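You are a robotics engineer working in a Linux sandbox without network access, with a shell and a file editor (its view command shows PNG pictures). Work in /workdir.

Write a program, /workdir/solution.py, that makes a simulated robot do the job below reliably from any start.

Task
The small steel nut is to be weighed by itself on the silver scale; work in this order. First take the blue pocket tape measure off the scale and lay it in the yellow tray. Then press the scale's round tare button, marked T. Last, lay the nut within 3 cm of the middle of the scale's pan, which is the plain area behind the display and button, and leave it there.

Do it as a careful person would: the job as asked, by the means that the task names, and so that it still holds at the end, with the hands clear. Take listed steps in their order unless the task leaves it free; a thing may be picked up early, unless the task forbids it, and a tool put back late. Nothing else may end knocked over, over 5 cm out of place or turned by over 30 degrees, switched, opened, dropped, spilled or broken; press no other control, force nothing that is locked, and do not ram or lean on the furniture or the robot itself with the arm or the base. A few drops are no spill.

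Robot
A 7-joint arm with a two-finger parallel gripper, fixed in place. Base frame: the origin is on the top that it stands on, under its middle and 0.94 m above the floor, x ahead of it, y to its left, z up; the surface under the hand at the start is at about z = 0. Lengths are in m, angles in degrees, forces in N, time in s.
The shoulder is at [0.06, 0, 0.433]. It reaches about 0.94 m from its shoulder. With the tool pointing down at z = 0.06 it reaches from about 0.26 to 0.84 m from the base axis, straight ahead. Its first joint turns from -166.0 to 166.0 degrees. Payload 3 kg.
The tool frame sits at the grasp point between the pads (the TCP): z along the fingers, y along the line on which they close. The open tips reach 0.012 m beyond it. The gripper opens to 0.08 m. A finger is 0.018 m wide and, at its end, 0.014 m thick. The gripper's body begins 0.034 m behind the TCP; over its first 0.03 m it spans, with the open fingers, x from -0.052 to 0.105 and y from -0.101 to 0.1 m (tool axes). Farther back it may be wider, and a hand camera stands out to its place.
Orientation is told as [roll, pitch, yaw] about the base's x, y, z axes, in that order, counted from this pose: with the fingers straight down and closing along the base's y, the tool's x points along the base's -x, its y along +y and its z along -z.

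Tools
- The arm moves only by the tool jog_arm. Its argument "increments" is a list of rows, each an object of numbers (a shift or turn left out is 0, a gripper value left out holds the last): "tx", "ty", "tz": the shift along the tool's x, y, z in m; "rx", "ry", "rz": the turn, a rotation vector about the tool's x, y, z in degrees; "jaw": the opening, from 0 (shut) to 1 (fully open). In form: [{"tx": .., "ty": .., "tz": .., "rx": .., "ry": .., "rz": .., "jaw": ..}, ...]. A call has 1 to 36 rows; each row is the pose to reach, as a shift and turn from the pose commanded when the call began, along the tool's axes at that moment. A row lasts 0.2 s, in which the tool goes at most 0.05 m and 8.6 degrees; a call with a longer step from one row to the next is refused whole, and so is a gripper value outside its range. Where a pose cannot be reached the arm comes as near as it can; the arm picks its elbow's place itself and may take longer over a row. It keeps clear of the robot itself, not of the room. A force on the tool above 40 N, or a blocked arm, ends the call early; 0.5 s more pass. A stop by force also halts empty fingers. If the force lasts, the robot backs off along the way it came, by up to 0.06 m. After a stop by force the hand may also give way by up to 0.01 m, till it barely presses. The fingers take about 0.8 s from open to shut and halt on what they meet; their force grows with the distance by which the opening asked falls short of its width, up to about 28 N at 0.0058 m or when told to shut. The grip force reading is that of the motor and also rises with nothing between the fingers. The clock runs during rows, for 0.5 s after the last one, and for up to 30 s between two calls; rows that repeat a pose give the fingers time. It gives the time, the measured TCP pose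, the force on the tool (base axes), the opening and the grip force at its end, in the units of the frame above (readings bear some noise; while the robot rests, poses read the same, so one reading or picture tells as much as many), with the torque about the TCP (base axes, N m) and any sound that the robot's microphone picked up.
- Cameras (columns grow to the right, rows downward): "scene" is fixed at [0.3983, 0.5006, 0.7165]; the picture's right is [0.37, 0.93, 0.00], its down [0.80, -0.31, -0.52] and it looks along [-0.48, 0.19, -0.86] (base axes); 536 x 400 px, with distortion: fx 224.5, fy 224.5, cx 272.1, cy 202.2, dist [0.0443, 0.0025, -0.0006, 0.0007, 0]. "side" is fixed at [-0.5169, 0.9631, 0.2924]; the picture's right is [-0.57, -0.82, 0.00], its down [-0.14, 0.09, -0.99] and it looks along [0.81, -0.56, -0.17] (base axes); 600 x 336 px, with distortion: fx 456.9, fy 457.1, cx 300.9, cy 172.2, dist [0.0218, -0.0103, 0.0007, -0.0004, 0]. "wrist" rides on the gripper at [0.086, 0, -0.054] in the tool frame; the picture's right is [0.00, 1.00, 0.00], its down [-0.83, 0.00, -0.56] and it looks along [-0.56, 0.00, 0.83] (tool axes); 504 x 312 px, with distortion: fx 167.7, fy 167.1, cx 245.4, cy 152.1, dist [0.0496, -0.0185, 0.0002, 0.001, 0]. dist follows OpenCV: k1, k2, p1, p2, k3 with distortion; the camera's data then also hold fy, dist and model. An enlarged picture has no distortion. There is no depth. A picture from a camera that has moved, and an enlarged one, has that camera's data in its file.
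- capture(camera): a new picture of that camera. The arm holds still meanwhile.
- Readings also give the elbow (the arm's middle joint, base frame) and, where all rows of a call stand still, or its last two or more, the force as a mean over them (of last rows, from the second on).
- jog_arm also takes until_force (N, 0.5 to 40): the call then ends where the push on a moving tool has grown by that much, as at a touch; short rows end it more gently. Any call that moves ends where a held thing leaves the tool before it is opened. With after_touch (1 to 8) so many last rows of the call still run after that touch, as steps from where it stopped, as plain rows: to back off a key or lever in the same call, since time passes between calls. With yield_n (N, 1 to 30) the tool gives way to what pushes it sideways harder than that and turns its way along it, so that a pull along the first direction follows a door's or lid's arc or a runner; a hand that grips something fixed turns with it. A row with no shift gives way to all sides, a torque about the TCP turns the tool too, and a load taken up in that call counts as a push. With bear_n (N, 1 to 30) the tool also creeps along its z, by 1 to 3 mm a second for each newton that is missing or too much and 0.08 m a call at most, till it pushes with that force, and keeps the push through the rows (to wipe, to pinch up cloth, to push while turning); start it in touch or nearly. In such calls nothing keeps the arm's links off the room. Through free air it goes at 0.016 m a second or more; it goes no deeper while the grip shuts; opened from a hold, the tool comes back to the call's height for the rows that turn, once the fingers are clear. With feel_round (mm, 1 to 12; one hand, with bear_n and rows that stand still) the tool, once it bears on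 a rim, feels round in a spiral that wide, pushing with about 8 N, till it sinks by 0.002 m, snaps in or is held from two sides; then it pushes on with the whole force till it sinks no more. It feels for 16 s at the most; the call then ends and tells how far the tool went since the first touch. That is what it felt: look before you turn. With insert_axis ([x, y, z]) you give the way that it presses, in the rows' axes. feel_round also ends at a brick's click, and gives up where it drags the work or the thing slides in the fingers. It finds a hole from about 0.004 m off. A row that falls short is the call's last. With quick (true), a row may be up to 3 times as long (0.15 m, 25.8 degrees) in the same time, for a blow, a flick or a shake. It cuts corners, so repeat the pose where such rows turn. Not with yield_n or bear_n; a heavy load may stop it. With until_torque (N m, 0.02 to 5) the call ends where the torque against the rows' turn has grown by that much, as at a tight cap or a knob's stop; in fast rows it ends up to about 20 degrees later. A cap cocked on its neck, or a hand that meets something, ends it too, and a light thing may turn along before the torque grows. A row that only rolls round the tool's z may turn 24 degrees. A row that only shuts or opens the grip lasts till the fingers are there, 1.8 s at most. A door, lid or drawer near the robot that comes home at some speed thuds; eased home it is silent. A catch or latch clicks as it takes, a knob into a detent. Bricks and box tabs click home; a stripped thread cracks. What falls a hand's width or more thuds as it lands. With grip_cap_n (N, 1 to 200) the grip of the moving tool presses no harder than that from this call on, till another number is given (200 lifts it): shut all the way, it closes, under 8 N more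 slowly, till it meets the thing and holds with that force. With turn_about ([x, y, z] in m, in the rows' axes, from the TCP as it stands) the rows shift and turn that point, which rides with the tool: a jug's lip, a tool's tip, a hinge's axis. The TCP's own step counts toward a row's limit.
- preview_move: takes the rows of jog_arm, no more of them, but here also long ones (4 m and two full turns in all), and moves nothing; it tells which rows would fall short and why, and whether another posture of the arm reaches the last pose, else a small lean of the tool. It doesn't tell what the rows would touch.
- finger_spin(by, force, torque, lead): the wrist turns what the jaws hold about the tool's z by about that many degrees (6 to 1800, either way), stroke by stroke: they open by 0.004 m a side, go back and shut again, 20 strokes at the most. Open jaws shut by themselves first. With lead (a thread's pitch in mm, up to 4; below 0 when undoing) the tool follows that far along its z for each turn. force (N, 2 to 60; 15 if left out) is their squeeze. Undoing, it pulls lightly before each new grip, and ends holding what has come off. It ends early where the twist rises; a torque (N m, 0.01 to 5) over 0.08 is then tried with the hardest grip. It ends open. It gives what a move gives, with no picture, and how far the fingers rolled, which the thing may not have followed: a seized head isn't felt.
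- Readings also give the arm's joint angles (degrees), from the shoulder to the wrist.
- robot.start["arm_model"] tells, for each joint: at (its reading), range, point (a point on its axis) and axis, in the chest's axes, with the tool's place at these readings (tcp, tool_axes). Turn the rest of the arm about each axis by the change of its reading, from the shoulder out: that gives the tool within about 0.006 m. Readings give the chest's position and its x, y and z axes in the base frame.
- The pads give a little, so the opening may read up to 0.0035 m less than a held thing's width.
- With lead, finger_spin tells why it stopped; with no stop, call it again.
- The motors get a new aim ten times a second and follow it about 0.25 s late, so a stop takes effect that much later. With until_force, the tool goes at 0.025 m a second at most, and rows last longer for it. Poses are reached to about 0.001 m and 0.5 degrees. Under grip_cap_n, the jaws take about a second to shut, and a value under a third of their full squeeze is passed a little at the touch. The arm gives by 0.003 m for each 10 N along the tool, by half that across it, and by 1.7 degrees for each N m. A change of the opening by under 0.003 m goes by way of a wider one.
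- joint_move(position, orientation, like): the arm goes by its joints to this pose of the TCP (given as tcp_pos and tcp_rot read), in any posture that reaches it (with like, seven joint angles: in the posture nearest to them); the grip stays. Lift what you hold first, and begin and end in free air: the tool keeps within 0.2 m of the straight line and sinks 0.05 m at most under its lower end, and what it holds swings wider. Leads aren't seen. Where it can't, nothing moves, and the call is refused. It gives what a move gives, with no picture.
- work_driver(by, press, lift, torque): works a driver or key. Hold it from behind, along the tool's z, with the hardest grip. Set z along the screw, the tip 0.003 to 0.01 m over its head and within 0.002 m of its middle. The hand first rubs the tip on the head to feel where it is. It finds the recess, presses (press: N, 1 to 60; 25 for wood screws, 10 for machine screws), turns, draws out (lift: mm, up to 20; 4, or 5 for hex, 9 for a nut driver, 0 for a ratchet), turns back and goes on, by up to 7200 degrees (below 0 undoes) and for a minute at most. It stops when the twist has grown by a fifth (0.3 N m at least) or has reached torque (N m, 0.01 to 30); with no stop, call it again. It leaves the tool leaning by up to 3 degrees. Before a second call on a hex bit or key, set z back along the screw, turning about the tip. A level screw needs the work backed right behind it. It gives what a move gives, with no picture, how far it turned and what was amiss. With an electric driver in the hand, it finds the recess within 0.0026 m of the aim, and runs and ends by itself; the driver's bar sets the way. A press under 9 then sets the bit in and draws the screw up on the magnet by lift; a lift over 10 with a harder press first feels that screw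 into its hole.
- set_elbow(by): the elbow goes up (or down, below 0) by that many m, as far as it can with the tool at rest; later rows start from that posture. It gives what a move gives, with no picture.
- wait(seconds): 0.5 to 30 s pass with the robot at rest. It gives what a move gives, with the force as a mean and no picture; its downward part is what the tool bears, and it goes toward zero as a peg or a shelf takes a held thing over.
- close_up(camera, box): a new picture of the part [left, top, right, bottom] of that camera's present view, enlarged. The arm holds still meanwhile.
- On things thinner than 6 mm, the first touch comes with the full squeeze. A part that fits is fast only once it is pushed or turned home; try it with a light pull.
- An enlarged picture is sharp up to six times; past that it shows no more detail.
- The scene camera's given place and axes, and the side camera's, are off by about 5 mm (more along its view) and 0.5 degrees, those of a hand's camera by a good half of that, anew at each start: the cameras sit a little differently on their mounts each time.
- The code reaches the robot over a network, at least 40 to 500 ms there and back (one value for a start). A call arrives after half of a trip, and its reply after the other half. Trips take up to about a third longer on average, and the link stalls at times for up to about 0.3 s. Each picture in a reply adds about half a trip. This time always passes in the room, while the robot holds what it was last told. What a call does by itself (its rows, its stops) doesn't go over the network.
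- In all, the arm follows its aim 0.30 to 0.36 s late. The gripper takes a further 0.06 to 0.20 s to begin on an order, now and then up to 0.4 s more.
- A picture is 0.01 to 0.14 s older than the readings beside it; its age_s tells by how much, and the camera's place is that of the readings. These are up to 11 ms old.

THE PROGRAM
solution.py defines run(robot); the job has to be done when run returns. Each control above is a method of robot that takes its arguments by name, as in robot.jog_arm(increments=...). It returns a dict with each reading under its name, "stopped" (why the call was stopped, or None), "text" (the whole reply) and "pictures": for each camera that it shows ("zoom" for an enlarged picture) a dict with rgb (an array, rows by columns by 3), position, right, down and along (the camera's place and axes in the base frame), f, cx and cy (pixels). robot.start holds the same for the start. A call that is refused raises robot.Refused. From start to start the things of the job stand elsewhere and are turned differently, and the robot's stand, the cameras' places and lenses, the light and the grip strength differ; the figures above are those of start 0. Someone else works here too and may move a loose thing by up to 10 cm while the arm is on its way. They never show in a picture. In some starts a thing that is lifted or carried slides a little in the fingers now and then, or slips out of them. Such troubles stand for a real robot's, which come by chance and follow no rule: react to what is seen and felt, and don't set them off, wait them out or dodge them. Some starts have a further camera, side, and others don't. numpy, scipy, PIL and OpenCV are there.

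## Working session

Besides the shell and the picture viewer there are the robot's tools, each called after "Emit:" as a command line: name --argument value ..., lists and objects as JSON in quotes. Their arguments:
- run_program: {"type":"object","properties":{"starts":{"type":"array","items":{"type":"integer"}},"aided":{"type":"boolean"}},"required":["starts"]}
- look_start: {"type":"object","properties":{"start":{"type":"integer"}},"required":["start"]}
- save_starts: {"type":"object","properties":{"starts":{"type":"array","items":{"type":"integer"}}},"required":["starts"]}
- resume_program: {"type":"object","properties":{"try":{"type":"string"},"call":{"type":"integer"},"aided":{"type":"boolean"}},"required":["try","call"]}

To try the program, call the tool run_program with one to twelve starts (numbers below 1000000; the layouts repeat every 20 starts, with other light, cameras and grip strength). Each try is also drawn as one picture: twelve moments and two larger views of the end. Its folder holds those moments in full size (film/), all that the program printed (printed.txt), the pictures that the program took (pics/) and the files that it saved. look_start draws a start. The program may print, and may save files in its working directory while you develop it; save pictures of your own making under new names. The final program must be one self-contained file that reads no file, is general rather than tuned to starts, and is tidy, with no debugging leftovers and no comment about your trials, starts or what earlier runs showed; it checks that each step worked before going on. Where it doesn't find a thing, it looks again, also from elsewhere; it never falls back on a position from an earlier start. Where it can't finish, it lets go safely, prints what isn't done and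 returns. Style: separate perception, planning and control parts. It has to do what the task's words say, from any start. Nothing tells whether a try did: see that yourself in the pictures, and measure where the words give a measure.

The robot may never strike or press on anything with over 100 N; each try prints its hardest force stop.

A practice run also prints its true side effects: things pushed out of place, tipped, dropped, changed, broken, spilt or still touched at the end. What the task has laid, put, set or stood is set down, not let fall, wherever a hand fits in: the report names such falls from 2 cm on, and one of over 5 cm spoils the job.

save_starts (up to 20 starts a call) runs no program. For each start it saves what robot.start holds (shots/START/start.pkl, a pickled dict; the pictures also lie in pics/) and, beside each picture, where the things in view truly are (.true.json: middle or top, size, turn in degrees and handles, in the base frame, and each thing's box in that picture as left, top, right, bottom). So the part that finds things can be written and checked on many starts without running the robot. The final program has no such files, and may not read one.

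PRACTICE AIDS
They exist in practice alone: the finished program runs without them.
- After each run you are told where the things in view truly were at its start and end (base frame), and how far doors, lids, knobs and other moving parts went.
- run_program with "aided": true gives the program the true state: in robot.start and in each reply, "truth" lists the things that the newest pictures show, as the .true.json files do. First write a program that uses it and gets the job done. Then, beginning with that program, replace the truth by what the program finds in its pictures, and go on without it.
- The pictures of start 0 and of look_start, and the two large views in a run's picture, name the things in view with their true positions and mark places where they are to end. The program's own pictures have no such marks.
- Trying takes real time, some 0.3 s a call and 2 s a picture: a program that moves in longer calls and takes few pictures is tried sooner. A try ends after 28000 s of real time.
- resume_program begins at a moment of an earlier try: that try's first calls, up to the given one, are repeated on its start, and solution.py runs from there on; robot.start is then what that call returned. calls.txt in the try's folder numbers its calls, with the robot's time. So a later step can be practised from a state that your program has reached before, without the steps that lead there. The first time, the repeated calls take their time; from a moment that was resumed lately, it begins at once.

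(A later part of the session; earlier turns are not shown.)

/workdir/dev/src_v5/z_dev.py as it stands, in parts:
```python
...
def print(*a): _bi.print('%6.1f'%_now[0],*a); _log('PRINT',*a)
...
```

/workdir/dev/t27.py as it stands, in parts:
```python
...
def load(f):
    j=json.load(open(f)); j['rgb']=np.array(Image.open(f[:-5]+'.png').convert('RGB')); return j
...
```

Emit:
run_program --starts '[608,603,611,618]' --aided true

```text
start 608: the program ran to its end; ended at 242 s after 145 calls; force stops 0; side effects: none; picture: runs/054_start608/film.png
truly, at the start (base frame, m): pocket tape measure middle [0.37, 0.714, 0.034], turned -135.0 degrees; yellow to test tray top [0.163, 0.348, 0.002], turned -114.0 degrees; parts scale tare button middle [0.261, 0.75, 0.019], slid to -0.0 (shut 0.0, open 0.002); nut middle [0.198, 0.693, 0.004], turned -135.0 degrees; parts scale pan top [0.373, 0.716, 0.018], turned -135.0 degrees; paper towel roll middle [0.41, 0.275, 0.105], turned -135.0 degrees; long cardboard box middle [0.576, 0.209, 0.068], turned -143.0 degrees; right monitor screen middle [0.74, 0.163, 0.402], turned to 2.9 degrees (shut -4.0, open 14.0); laptop lead middle [0.593, 0.392, 0.005]; right monitor middle [0.755, 0.144, 0.172], turned -142.0 degrees; laptop power supply middle [0.29, 0.092, 0.014], turned -135.0 degrees; work glove middle [0.378, 0.501, 0.011]; fuse carton middle [0.46, -0.177, 0.208], turned -140.0 degrees; pack of surface wipes middle [0.315, -0.074, 0.027], turned -131.0 degrees; yellow tray middle [0.163, 0.348, 0.018], turned -114.0 degrees
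truly, at the end (base frame, m): pocket tape measure middle [0.158, 0.345, 0.02], turned -135.0 degrees; yellow to test tray top [0.163, 0.348, 0.002], turned -114.0 degrees; parts scale tare button middle [0.261, 0.751, 0.019], slid to -0.0 (shut 0.0, open 0.002); nut middle [0.364, 0.711, 0.022], turned -26.0 degrees; parts scale pan top [0.373, 0.716, 0.018], turned -135.0 degrees; yellow tray middle [0.163, 0.348, 0.018], turned -114.0 degrees; paper towel roll middle [0.41, 0.275, 0.105], turned -135.0 degrees; work glove middle [0.378, 0.501, 0.011]; laptop power supply middle [0.29, 0.092, 0.014], turned -135.0 degrees
truly, parts that move: parts scale tare button slides from 0 (shut) to 2 (open) mm: -0 at the start, -0 to 2 on the way, -0 at the end; right monitor screen turns from -4 (shut) to 14 (open) degrees: 2.9 at the start, 2.9 to 2.9 on the way, 2.9 at the end; pull-out desk tray slides from 0 (shut) to 250 (open) mm: 0 at the start, 0 to 0 on the way, 0 at the end; laptop lid turns from 0 (shut) to 125 (open) degrees: 96 at the start, 96 to 96 on the way, 96 at the end
 170.9 HOOK pan [0.299 0.702 0.026] tilt 90
 175.2 Trying again to lay the nut on the middle of the pan: the nut slipped out of the fingers.
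 236.5 Done: the tape measure is in the tray, the scale is tared, and the nut lies on its pan.
 241.4 calls 145 pics 48 previews 8 real 486 cpu 17

start 603: the program ran to its end; ended at 242 s after 152 calls; force stops 0; side effects: none; picture: runs/054_start603/film.png
truly, at the start (base frame, m): pocket tape measure middle [0.405, 0.608, 0.034], turned -135.0 degrees; yellow to test tray top [0.159, 0.292, 0.002], turned 79.0 degrees; parts scale tare button middle [0.296, 0.644, 0.019], slid to -0.0 (shut 0.0, open 0.002); nut middle [0.233, 0.587, 0.004], turned -135.0 degrees; parts scale pan top [0.408, 0.61, 0.018], turned -135.0 degrees; yellow tray middle [0.159, 0.292, 0.018], turned 79.0 degrees; work glove middle [0.414, 0.395, 0.011]; parts scale middle [0.396, 0.622, 0.009], turned -135.0 degrees; paper towel roll middle [0.445, 0.169, 0.105], turned -135.0 degrees; pull-out desk tray middle [0.397, 0.537, -0.099], slid to 0.0 (shut 0.0, open 0.25)
truly, at the end (base frame, m): pocket tape measure middle [0.156, 0.288, 0.02], turned -147.0 degrees; yellow to test tray top [0.159, 0.292, 0.002], turned 79.0 degrees; parts scale tare button middle [0.296, 0.644, 0.019], slid to -0.0 (shut 0.0, open 0.002); nut middle [0.407, 0.61, 0.022], turned -88.0 degrees; parts scale pan top [0.408, 0.61, 0.018], turned -135.0 degrees; yellow tray middle [0.159, 0.292, 0.018], turned 79.0 degrees; paper towel roll middle [0.445, 0.169, 0.105], turned -135.0 degrees; work glove middle [0.414, 0.395, 0.011]; laptop power supply middle [0.325, -0.014, 0.014], turned -135.0 degrees; parts scale middle [0.396, 0.622, 0.009], turned -135.0 degrees
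truly, parts that move: parts scale tare button slides from 0 (shut) to 2 (open) mm: -0 at the start, -0 to 2 on the way, -0 at the end; pull-out desk tray slides from 0 (shut) to 250 (open) mm: 0 at the start, 0 to 0 on the way, 0 at the end; laptop lid turns from 0 (shut) to 125 (open) degrees: 96 at the start, 96 to 96 on the way, 96 at the end
 177.0 HOOK bench [0.264 0.54  0.008] tilt 90
 181.5 Trying again to lay the nut on the middle of the pan: the nut slipped out of the fingers.
 237.3 Done: the tape measure is in the tray, the scale is tared, and the nut lies on its pan.
 242.1 calls 152 pics 49 previews 10 real 466 cpu 14

start 611: the program ran to its end; ended at 277 s after 160 calls; force stops 0; side effects: none; picture: runs/054_start611/film.png
truly, at the start (base frame, m): pocket tape measure middle [0.717, 0.193, 0.034], turned 180.0 degrees; yellow to test tray top [0.214, 0.297, 0.002], turned -26.0 degrees; parts scale tare button middle [0.665, 0.296, 0.019], slid to -0.0 (shut 0.0, open 0.002); nut middle [0.58, 0.3, 0.004], turned 180.0 degrees; parts scale pan top [0.72, 0.192, 0.018], turned 180.0 degrees; yellow tray middle [0.214, 0.297, 0.018], turned -26.0 degrees
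truly, at the end (base frame, m): pocket tape measure middle [0.209, 0.296, 0.02], turned 180.0 degrees; yellow to test tray top [0.214, 0.297, 0.002], turned -26.0 degrees; parts scale tare button middle [0.665, 0.296, 0.019], slid to -0.0 (shut 0.0, open 0.002); nut middle [0.717, 0.192, 0.022], turned -132.0 degrees; parts scale pan top [0.72, 0.192, 0.018], turned 180.0 degrees; yellow tray middle [0.214, 0.297, 0.018], turned -26.0 degrees
truly, parts that move: parts scale tare button slides from 0 (shut) to 2 (open) mm: -0 at the start, -0 to 2 on the way, -0 at the end; laptop lid turns from 0 (shut) to 125 (open) degrees: 96 at the start, 96 to 96 on the way, 96 at the end
  49.2 Trying again to lay the tape measure in the tray: the tape measure slipped out of the fingers.
 212.2 HOOK bench [0.584 0.275 0.008] tilt 90
 216.3 Trying again to lay the nut on the middle of the pan: the nut slipped out of the fingers.
 272.1 Done: the tape measure is in the tray, the scale is tared, and the nut lies on its pan.
 277.3 calls 160 pics 50 previews 11 real 529 cpu 14

start 618: the program ran to its end; ended at 267 s after 170 calls; force stops 0; side effects: none; picture: runs/054_start618/film.png
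truly, at the start (base frame, m): pocket tape measure middle [0.37, 0.714, 0.034], turned -135.0 degrees; yellow to test tray top [0.076, 0.572, 0.002], turned 99.0 degrees; parts scale tare button middle [0.261, 0.75, 0.019], slid to -0.0 (shut 0.0, open 0.002); nut middle [0.198, 0.693, 0.004], turned -135.0 degrees; parts scale pan top [0.373, 0.716, 0.018], turned -135.0 degrees; paper towel roll middle [0.41, 0.275, 0.105], turned -135.0 degrees; right monitor screen middle [0.74, 0.163, 0.402], turned to 2.9 degrees (shut -4.0, open 14.0); long cardboard box middle [0.576, 0.209, 0.068], turned -143.0 degrees; right monitor middle [0.755, 0.144, 0.172], turned -142.0 degrees; laptop lead middle [0.593, 0.392, 0.005]; laptop power supply middle [0.29, 0.092, 0.014], turned -135.0 degrees; fuse carton middle [0.46, -0.177, 0.208], turned -140.0 degrees; work glove middle [0.378, 0.501, 0.011]
truly, at the end (base frame, m): pocket tape measure middle [0.072, 0.564, 0.02], turned -138.0 degrees; yellow to test tray top [0.075, 0.568, 0.002], turned 96.0 degrees; parts scale tare button middle [0.261, 0.75, 0.019], slid to -0.0 (shut 0.0, open 0.002); nut middle [0.373, 0.715, 0.022], turned -113.0 degrees; parts scale pan top [0.373, 0.716, 0.018], turned -135.0 degrees; yellow tray middle [0.075, 0.568, 0.018], turned 96.0 degrees; work glove middle [0.378, 0.501, 0.011]; parts scale middle [0.36, 0.729, 0.009], turned -135.0 degrees
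truly, parts that move: parts scale tare button slides from 0 (shut) to 2 (open) mm: -0 at the start, -0 to 2 on the way, -0 at the end; right monitor screen turns from -4 (shut) to 14 (open) degrees: 2.9 at the start, 2.9 to 2.9 on the way, 2.9 at the end; laptop lid turns from 0 (shut) to 125 (open) degrees: 96 at the start, 96 to 96 on the way, 96 at the end
 190.8 Trying again to lay the nut on the middle of the pan: the arm did not get where it was sent.
 261.4 Done: the tape measure is in the tray, the scale is tared, and the nut lies on its pan.
 267.1 calls 170 pics 52 previews 8 real 511 cpu 13
```

```bash
cd /workdir && awk '$1>105 && $1<200' runs/054_start618/log.txt | grep -v "close_up\|capture" | cut -c1-185 | head -70; python - <<'E'
import pickle
last=None
for n,name,k,pic,T in pickle.load(open('/workdir/runs/054_start618/rec.pkl','rb')):
    t=T.get('yellow tray')
    if t and (t['centre'],t['yaw'])!=last: last=(t['centre'],t['yaw']); print(n,last)
E
```

```text
 106.0 79 jog_arm 6 {}  [0.1958, 0.6925, 0.0907] [0.2, -0.1, 106.2] F [-0.2, 0.02, 0.24] gap 0.0334   
 106.0 TRUE NUT {'name': 'nut', 'centre': [0.196, 0.692, 0.004], 'size': [0.019, 0.016, 0.008], 'yaw': -134.0, 'tilt': 0, 'foot_top_z': [0.0, 0.008]}
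 107.0 81 jog_arm 1 {} {'jaw': 0.42500000000000004} [0.1958, 0.6925, 0.0906] [0.2, -0.1, 106.2] F [-0.02, 0.11, 0.01] gap 0.0334   
 111.8 82 jog_arm 20 {}  [0.1975, 0.6905, 0.0323] [0.0, -20.7, -164.2] F [0.06, 0.21, -0.25] gap 0.0334   
 114.8 83 jog_arm 17 {'until_force': 3}  [0.195, 0.6924, 0.0149] [0.2, -21.1, -163.8] F [0.3, 0.2, 0.6] gap 0.0334 stopped in row 12: the force on the tool changed by as much as was ask
 116.1 84 jog_arm 3 {}  [0.1947, 0.6924, 0.0149] [0.2, -21.2, -163.8] F [-0.12, -0.07, 0.31] gap 0.0334   
 117.4 85 jog_arm 3 {}  [0.1949, 0.6923, 0.0158] [0.3, -21.2, -163.8] F [-0.09, 0.05, 0.08] gap 0.0334   
 118.9 86 jog_arm 1 {} {'jaw': 0.0} [0.1948, 0.6923, 0.0157] [0.3, -21.2, -163.8] F [0.05, 0.26, 0.06] gap 0.0176   
 118.9 PICK gap 0.0176
 122.6 87 jog_arm 15 {}  [0.2057, 0.6419, 0.0707] [-0.4, 47.6, -172.5] F [0.08, -0.05, -0.2] gap 0.0176   
 126.4 88 jog_arm 32 {'until_force': 2}  [0.2069, 0.6415, 0.0379] [-0.3, 47.6, -172.5] F [0.4, -0.2, 0.4] gap 0.0176 stopped in row 16: the force on the tool changed by as much as was a
 127.7 89 jog_arm 1 {} {'jaw': 0.42500000000000004} [0.2076, 0.6422, 0.0377] [-0.4, 47.6, -172.5] F [0.17, -0.2, -0.17] gap 0.0337   
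 129.4 90 jog_arm 5 {}  [0.2074, 0.6422, 0.0887] [-0.4, 47.6, -172.5] F [-0.16, -0.08, 0.22] gap 0.0337   
 133.1 91 jog_arm 15 {}  [0.2063, 0.6411, 0.0922] [0.0, -0.1, 98.8] F [-0.26, 0.03, 0.23] gap 0.0337   
 134.0 92 jog_arm 1 {} {'jaw': 0.42500000000000004} [0.2063, 0.6411, 0.0921] [0.0, -0.1, 98.8] F [-0.28, 0.17, -0.11] gap 0.0337   
 134.0 TRUE NUT {'name': 'nut', 'centre': [0.191, 0.638, 0.004], 'size': [0.019, 0.016, 0.008], 'yaw': -16.0, 'tilt': 180, 'foot_top_z': [0.0, 0.008]}
 135.1 94 jog_arm 1 {} {'jaw': 0.42500000000000004} [0.2063, 0.6411, 0.0921] [0.0, -0.1, 98.8] F [-0.05, 0.05, 0.22] gap 0.0337   
 139.8 95 jog_arm 20 {}  [0.1892, 0.6388, 0.0307] [0.2, -20.8, -165.7] F [0.14, 0.17, -0.45] gap 0.0337   
 143.0 96 jog_arm 16 {'until_force': 3}  [0.1916, 0.6374, 0.0148] [-0.2, -21.0, -166.1] F [-0.4, -0.2, 0.9] gap 0.0337 stopped in row 13: the force on the tool changed by as much as was
 144.3 97 jog_arm 3 {}  [0.1915, 0.6374, 0.0165] [-0.3, -21.0, -166.0] F [-0.43, -0.01, 0.1] gap 0.0337   
 145.6 98 jog_arm 1 {} {'jaw': 0.0} [0.1915, 0.6374, 0.0164] [-0.3, -21.0, -166.0] F [0.04, -0.24, 0.11] gap 0.0176   
 145.6 PICK gap 0.0176
 149.2 99 jog_arm 14 {}  [0.2076, 0.6418, 0.0703] [0.4, 44.8, -175.5] F [0.37, 0.24, -0.5] gap 0.0176   
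 152.8 100 jog_arm 31 {'until_force': 2}  [0.2082, 0.6419, 0.0363] [0.4, 44.8, -175.5] F [0.0, 0.0, -0.9] gap 0.0176 stopped in row 15: the force on the tool changed by as much as was a
 153.9 101 jog_arm 1 {} {'jaw': 0.42500000000000004} [0.2082, 0.6419, 0.0363] [0.4, 44.8, -175.5] F [-0.32, -0.12, 0.12] gap 0.0337   
 155.6 102 jog_arm 5 {}  [0.2088, 0.6417, 0.0904] [0.3, 44.9, -175.9] F [0.15, 0.02, 0.13] gap 0.0337   
 159.3 103 jog_arm 15 {}  [0.2058, 0.6411, 0.0914] [0.0, 0.0, 98.5] F [0.08, 0.06, -0.22] gap 0.0337   
 160.2 104 jog_arm 1 {} {'jaw': 0.42500000000000004} [0.2058, 0.6411, 0.0914] [0.0, 0.0, 98.5] F [-0.07, 0.13, -0.25] gap 0.0337   
 160.2 TRUE NUT {'name': 'nut', 'centre': [0.203, 0.642, 0.004], 'size': [0.019, 0.016, 0.008], 'yaw': -147.0, 'tilt': 0, 'foot_top_z': [0.0, 0.008]}
 161.3 106 jog_arm 1 {} {'jaw': 0.42500000000000004} [0.2058, 0.6411, 0.0914] [0.0, 0.0, 98.5] F [0.14, -0.41, -0.13] gap 0.0337   
 165.8 107 jog_arm 19 {}  [0.2051, 0.6443, 0.0316] [0.1, -20.8, -177.0] F [0.37, 0.4, -0.55] gap 0.0337   
 169.3 108 jog_arm 17 {'until_force': 3}  [0.2015, 0.6402, 0.0149] [-0.2, -21.2, -176.9] F [0.2, 0.5, 1.1] gap 0.0335 stopped in row 14: the force on the tool changed by as much as was 
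 170.6 109 jog_arm 3 {}  [0.2014, 0.6403, 0.0159] [-0.3, -21.2, -176.9] F [-0.13, 0.07, -0.13] gap 0.0335   
 171.9 110 jog_arm 1 {} {'jaw': 0.0} [0.2014, 0.6402, 0.0159] [-0.3, -21.2, -176.9] F [0.01, -0.1, 0.02] gap 0.0178   
 171.9 PICK gap 0.0178
 175.6 111 jog_arm 15 {}  [0.2056, 0.6422, 0.0691] [0.1, 49.1, 167.9] F [0.03, -0.19, 0.11] gap 0.0177   
 178.6 112 jog_arm 31 {'until_force': 2}  [0.2065, 0.6418, 0.0446] [0.1, 49.0, 167.9] F [0.8, -0.5, 1.5] gap 0.0177 stopped in row 12: the force on the tool changed by as much as was as
 179.7 113 jog_arm 1 {} {'jaw': 0.42500000000000004} [0.2064, 0.6418, 0.0446] [0.1, 48.9, 167.9] F [0.25, -0.16, 0.8] gap 0.0335   
 181.4 114 jog_arm 5 {}  [0.2073, 0.6423, 0.0912] [0.0, 49.0, 167.9] F [-0.25, -0.26, 0.46] gap 0.0335   
 184.7 115 jog_arm 13 {}  [0.2057, 0.6417, 0.0901] [0.0, -0.1, 97.8] F [0.21, -0.25, -0.08] gap 0.0335   
 185.6 116 jog_arm 1 {} {'jaw': 0.42500000000000004} [0.2056, 0.6417, 0.09] [0.0, 0.0, 97.8] F [-0.01, -0.19, -0.19] gap 0.0335   
 185.6 TRUE NUT {'name': 'nut', 'centre': [0.154, 0.656, 0.004], 'size': [0.019, 0.016, 0.008], 'yaw': -162.0, 'tilt': 0, 'foot_top_z': [0.0, 0.008]}
 186.7 118 jog_arm 1 {} {'jaw': 0.42500000000000004} [0.2056, 0.6417, 0.09] [0.0, 0.0, 97.8] F [-0.12, -0.22, -0.18] gap 0.0335   
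 190.8 119 jog_arm 17 {}  [0.1564, 0.6585, 0.0462] [0.8, -21.0, 167.6] F [-1.45, -3.15, 27.4] gap 0.0344   
 190.8 PRINT Trying again to lay the nut on the middle of the pan: the arm did not get where it was sent.
 193.4 120 jog_arm 1 {} {'jaw': 0.58} [0.1566, 0.6585, 0.0476] [1.5, -21.1, 167.4] F [0.04, 0.1, 0.57] gap 0.0466   
 195.3 121 jog_arm 6 {}  [0.1555, 0.6545, 0.1091] [0.1, -21.0, 167.9] F [0.03, -0.23, 0.29] gap 0.0463   
 196.6 122 jog_arm 1 {} {'jaw': 1.0} [0.1555, 0.6545, 0.109] [0.1, -21.0, 167.9] F [-0.08, 0.13, -0.02] gap 0.0795   
 197.6 123 jog_arm 1 {} {'jaw': 1.0} [0.1555, 0.6545, 0.109] [0.1, -21.0, 167.9] F [0.04, -0.16, -0.26] gap 0.0795   
6 ([0.076, 0.572, 0.018], 99.0)
105 ([0.076, 0.572, 0.018], 98.0)
117 ([0.076, 0.573, 0.018], 99.0)
125 ([0.075, 0.571, 0.018], 97.0)
152 ([0.075, 0.568, 0.018], 96.0)
```

```bash
cd /workdir && awk '$1>196 && $1<256' runs/054_start618/log.txt | grep -v "close_up\|capture" | cut -c1-185 | head -70; python - <<'E'
import pickle
for n,name,k,pic,T in pickle.load(open('/workdir/runs/054_start618/rec.pkl','rb')):
    t=T.get('yellow tray')
    if 120<n<160: print(n,k['camera'],t['centre'],t['yaw'],T['nut']['centre'],end=' | ')
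E
```

```text
 196.6 122 jog_arm 1 {} {'jaw': 1.0} [0.1555, 0.6545, 0.109] [0.1, -21.0, 167.9] F [-0.08, 0.13, -0.02] gap 0.0795   
 197.6 123 jog_arm 1 {} {'jaw': 1.0} [0.1555, 0.6545, 0.109] [0.1, -21.0, 167.9] F [0.04, -0.16, -0.26] gap 0.0795   
 202.1 124 jog_arm 19 {}  [0.1958, 0.6901, 0.0884] [0.2, 0.0, 78.5] F [0.16, 0.16, -0.26] gap 0.0795   
 202.1       measure_nut None
 202.1       measure_scale [0.3734 0.723  0.018 ] yaw -129.1 tilt 0.0 err [-5.2 -4.7 -0. ] 5.9 truetilt None
 202.1       measure_tray None
 202.1       measure_nut [0.1539 0.6542 0.004 ] yaw 18.6 tilt 0.0 err [2.6 1.1 0. ] -0.4 truetilt 0
 205.3 128 jog_arm 6 {}  [0.1526, 0.6542, 0.092] [-0.2, 0.1, 82.0] F [0.08, 0.18, -0.64] gap 0.0795   
 205.3       measure_nut [0.1537 0.6546 0.004 ] yaw 27.2 tilt 0.0 err [2.6 0.6 0. ] 8.2 truetilt 0
 205.3 130 preview_move every row is in reach
 208.6 131 jog_arm 11 {}  [0.1538, 0.6567, 0.0891] [0.1, 0.1, 27.4] F [0.18, 0.52, -0.65] gap 0.0795   
 208.6       measure_nut None
 208.6       measure_scale [0.3676 0.7089 0.018 ] yaw -136.3 tilt 0.0 err [8.8 1.2 0. ] -1.3 truetilt None
 208.6       measure_tray None
 212.7 134 jog_arm 12 {}  [0.1554, 0.654, 0.0926] [-0.2, -0.1, 87.0] F [0.24, 0.79, -0.52] gap 0.0795   
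 212.7       measure_nut [0.1542 0.6544 0.004 ] yaw 20.5 tilt 0.0 err [2.3 0.9 0. ] 1.5 truetilt 0
 216.5 136 jog_arm 14 {}  [0.1527, 0.6526, 0.0371] [0.1, -0.1, 27.3] F [-0.12, 0.05, -0.17] gap 0.0795   
 216.5       measure_nut None
 218.2 138 jog_arm 4 {}  [0.1557, 0.6573, 0.0892] [0.1, 0.3, 27.3] F [0.13, -0.34, 0.81] gap 0.0795   
 218.2       measure_nut None
 218.2       measure_scale [0.3666 0.7082 0.018 ] yaw -136.5 tilt 0.0 err [10.  1.  0.] -1.5 truetilt None
 218.2       measure_tray None
 222.3 141 jog_arm 12 {}  [0.153, 0.6517, 0.0898] [-0.3, 0.1, 87.2] F [0.06, 0.52, -0.36] gap 0.0795   
 222.3       measure_nut [0.154  0.6546 0.004 ] yaw 20.9 tilt 0.0 err [2.4 0.7 0. ] 1.9 truetilt 0
 226.1 143 jog_arm 14 {}  [0.154, 0.6572, 0.0371] [0.0, 0.3, 27.2] F [-0.17, 0.24, -0.23] gap 0.0795   
 227.6 144 jog_arm 1 {} {'jaw': 0.42500000000000004} [0.154, 0.6572, 0.0371] [0.0, 0.3, 27.2] F [-0.04, -0.08, 0.04] gap 0.0343   
 231.4 145 jog_arm 19 {'until_force': 3}  [0.1541, 0.6524, 0.0125] [0.1, -0.2, 27.2] F [0.1, -0.3, 0.5] gap 0.0343 stopped in row 16: the force on the tool changed by as much as was ask
 232.7 146 jog_arm 3 {}  [0.1541, 0.6525, 0.0125] [0.1, -0.2, 27.2] F [0.13, -0.26, 0.13] gap 0.0343   
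 234.2 147 jog_arm 3 {}  [0.1543, 0.6522, 0.0143] [0.1, -0.2, 27.2] F [0.17, -0.26, -0.04] gap 0.0343   
 235.4 148 jog_arm 1 {} {'jaw': 0.0} [0.1543, 0.6522, 0.0143] [0.1, -0.2, 27.2] F [-0.01, -0.01, -0.09] gap 0.0153   
 236.8 149 jog_arm 3 {}  [0.1603, 0.6523, 0.0163] [0.1, -0.2, 27.2] F [0.12, -0.33, -0.33] gap 0.0153   
 236.8 150 preview_move every row is in reach
 242.8 151 jog_arm 26 {}  [0.3712, 0.7093, 0.0599] [0.1, -0.1, 66.2] F [0.11, 0.19, 0.07] gap 0.0153   
 242.8       measure_scale [0.3765 0.7188 0.018 ] yaw -131.2 tilt 0.0 err [-4.5  0.5  0. ] 3.8 truetilt None
 242.8       measure_tray None
 247.5 153 jog_arm 25 {'until_force': 3}  [0.3711, 0.7114, 0.0327] [0.1, 0.0, 66.7] F [-0.2, -0.2, 0.6] gap 0.0153 stopped in row 19: the force on the tool changed by as much as was ask
 248.6 154 jog_arm 1 {} {'jaw': 0.42500000000000004} [0.3712, 0.7113, 0.0326] [0.1, 0.0, 66.7] F [-0.13, 0.24, -0.07] gap 0.0345   
 250.7 155 jog_arm 7 {}  [0.3712, 0.7107, 0.1245] [0.1, 0.0, 66.7] F [0.22, 0.15, 0.29] gap 0.0345   
 252.0 156 jog_arm 1 {} {'jaw': 1.0} [0.3712, 0.7108, 0.1244] [0.1, 0.0, 66.7] F [0.06, 0.05, -0.2] gap 0.0797   
 253.3 157 jog_arm 3 {}  [0.3708, 0.7121, 0.1081] [0.1, 0.0, 66.7] F [-0.07, 0.09, -0.2] gap 0.0797   
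 253.3       measure_nut [0.3712 0.714  0.022 ] yaw 10.7 tilt 0.0 err [ 1.6 -1.3 -0. ] 3.7 truetilt 0
 255.7 159 jog_arm 7 {}  [0.2676, 0.7401, 0.1271] [-0.3, -0.1, 74.1] F [-0.24, 0.0, -0.07] gap 0.0797   
 255.7       measure_scale [0.3695 0.7112 0.018 ] yaw -135.7 tilt 0.0 err [ 5.9  0.9 -0. ] -0.7 truetilt None
125 wrist [0.075, 0.571, 0.018] 97.0 [0.156, 0.656, 0.004] | 126 wrist [0.075, 0.571, 0.018] 97.0 [0.156, 0.656, 0.004] | 127 wrist [0.075, 0.571, 0.018] 97.0 [0.156, 0.656, 0.004] | 129 wrist [0.075, 0.571, 0.018] 97.0 [0.156, 0.656, 0.004] | 132 wrist [0.075, 0.571, 0.018] 97.0 [0.156, 0.656, 0.004] | 133 wrist [0.075, 0.571, 0.018] 97.0 [0.156, 0.656, 0.004] | 135 wrist [0.075, 0.571, 0.018] 97.0 [0.156, 0.656, 0.004] | 137 wrist [0.075, 0.571, 0.018] 97.0 [0.156, 0.656, 0.004] | 139 wrist [0.075, 0.571, 0.018] 97.0 [0.156, 0.656, 0.004] | 140 wrist [0.075, 0.571, 0.018] 97.0 [0.156, 0.656, 0.004] | 142 wrist [0.075, 0.571, 0.018] 97.0 [0.156, 0.656, 0.004] | 152 wrist [0.075, 0.568, 0.018] 96.0 [0.373, 0.713, 0.049] | 158 wrist [0.075, 0.568, 0.018] 96.0 [0.373, 0.715, 0.022] | 
```

```bash
cd /workdir; ls dev dev/src; cat dev/build.sh; wc -l dev/src/*
```

```text
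dev:
build.sh
cam.py
col.py
collect1.py
e30.py
e31.py
e32.py
e33.py
e34.py
e35.py
e36.py
ed.py
explore1.py
explore2.py
final.py
final_v1.py
final_v2.py
final_v3.py
final_v4.py
final_v5.py
hard.pkl
kin.py
m4012.png
pt.py
sh2.py
sheet.py
show.py
src
src_v1
src_v4
src_v5
stand.pkl
stand2.pkl
t1.py
t10.py
t11.py
t12.py
t13.py
t14.py
t15.py
t16.py
t17.py
t18.py
t19.py
t2.py
t20.py
t21.py
t22.py
t23.py
t24.py
t25.py
t26.py
t27.py
t3.py
t4.py
t5.py
t6.py
t7.py
t8.py
t9.py
u1.py
u10.py
u11.py
u12.py
u13.py
u14.py
u15.py
u16.py
u2.py
u3.py
u4.py
u5.py
u6.py
u7.py
u8.py
u9.py
unw2.py
unwind.py
v

dev/src:
a_head.py
b_perc.py
c_plan.py
d_ctrl.py
e_job.py
z_dev.py
z_far.py
z_resume.py
z_stand.py
z_stress.py
#!/bin/bash
cd /workdir/dev/src
cat a_head.py b_perc.py c_plan.py d_ctrl.py e_job.py > ../final.py
if [ "$1" = final ]; then cp ../final.py /workdir/solution.py
else cat ../final.py z_dev.py ${1:+z_$1.py} > /workdir/solution.py; fi
python -m py_compile /workdir/solution.py && wc -l ../final.py; rm -rf /workdir/__pycache__
  138 dev/src/a_head.py
  469 dev/src/b_perc.py
  311 dev/src/c_plan.py
  160 dev/src/d_ctrl.py
  414 dev/src/e_job.py
   46 dev/src/z_dev.py
   20 dev/src/z_far.py
    8 dev/src/z_resume.py
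   70 dev/src/z_stand.py
   21 dev/src/z_stress.py
 1657 total
```

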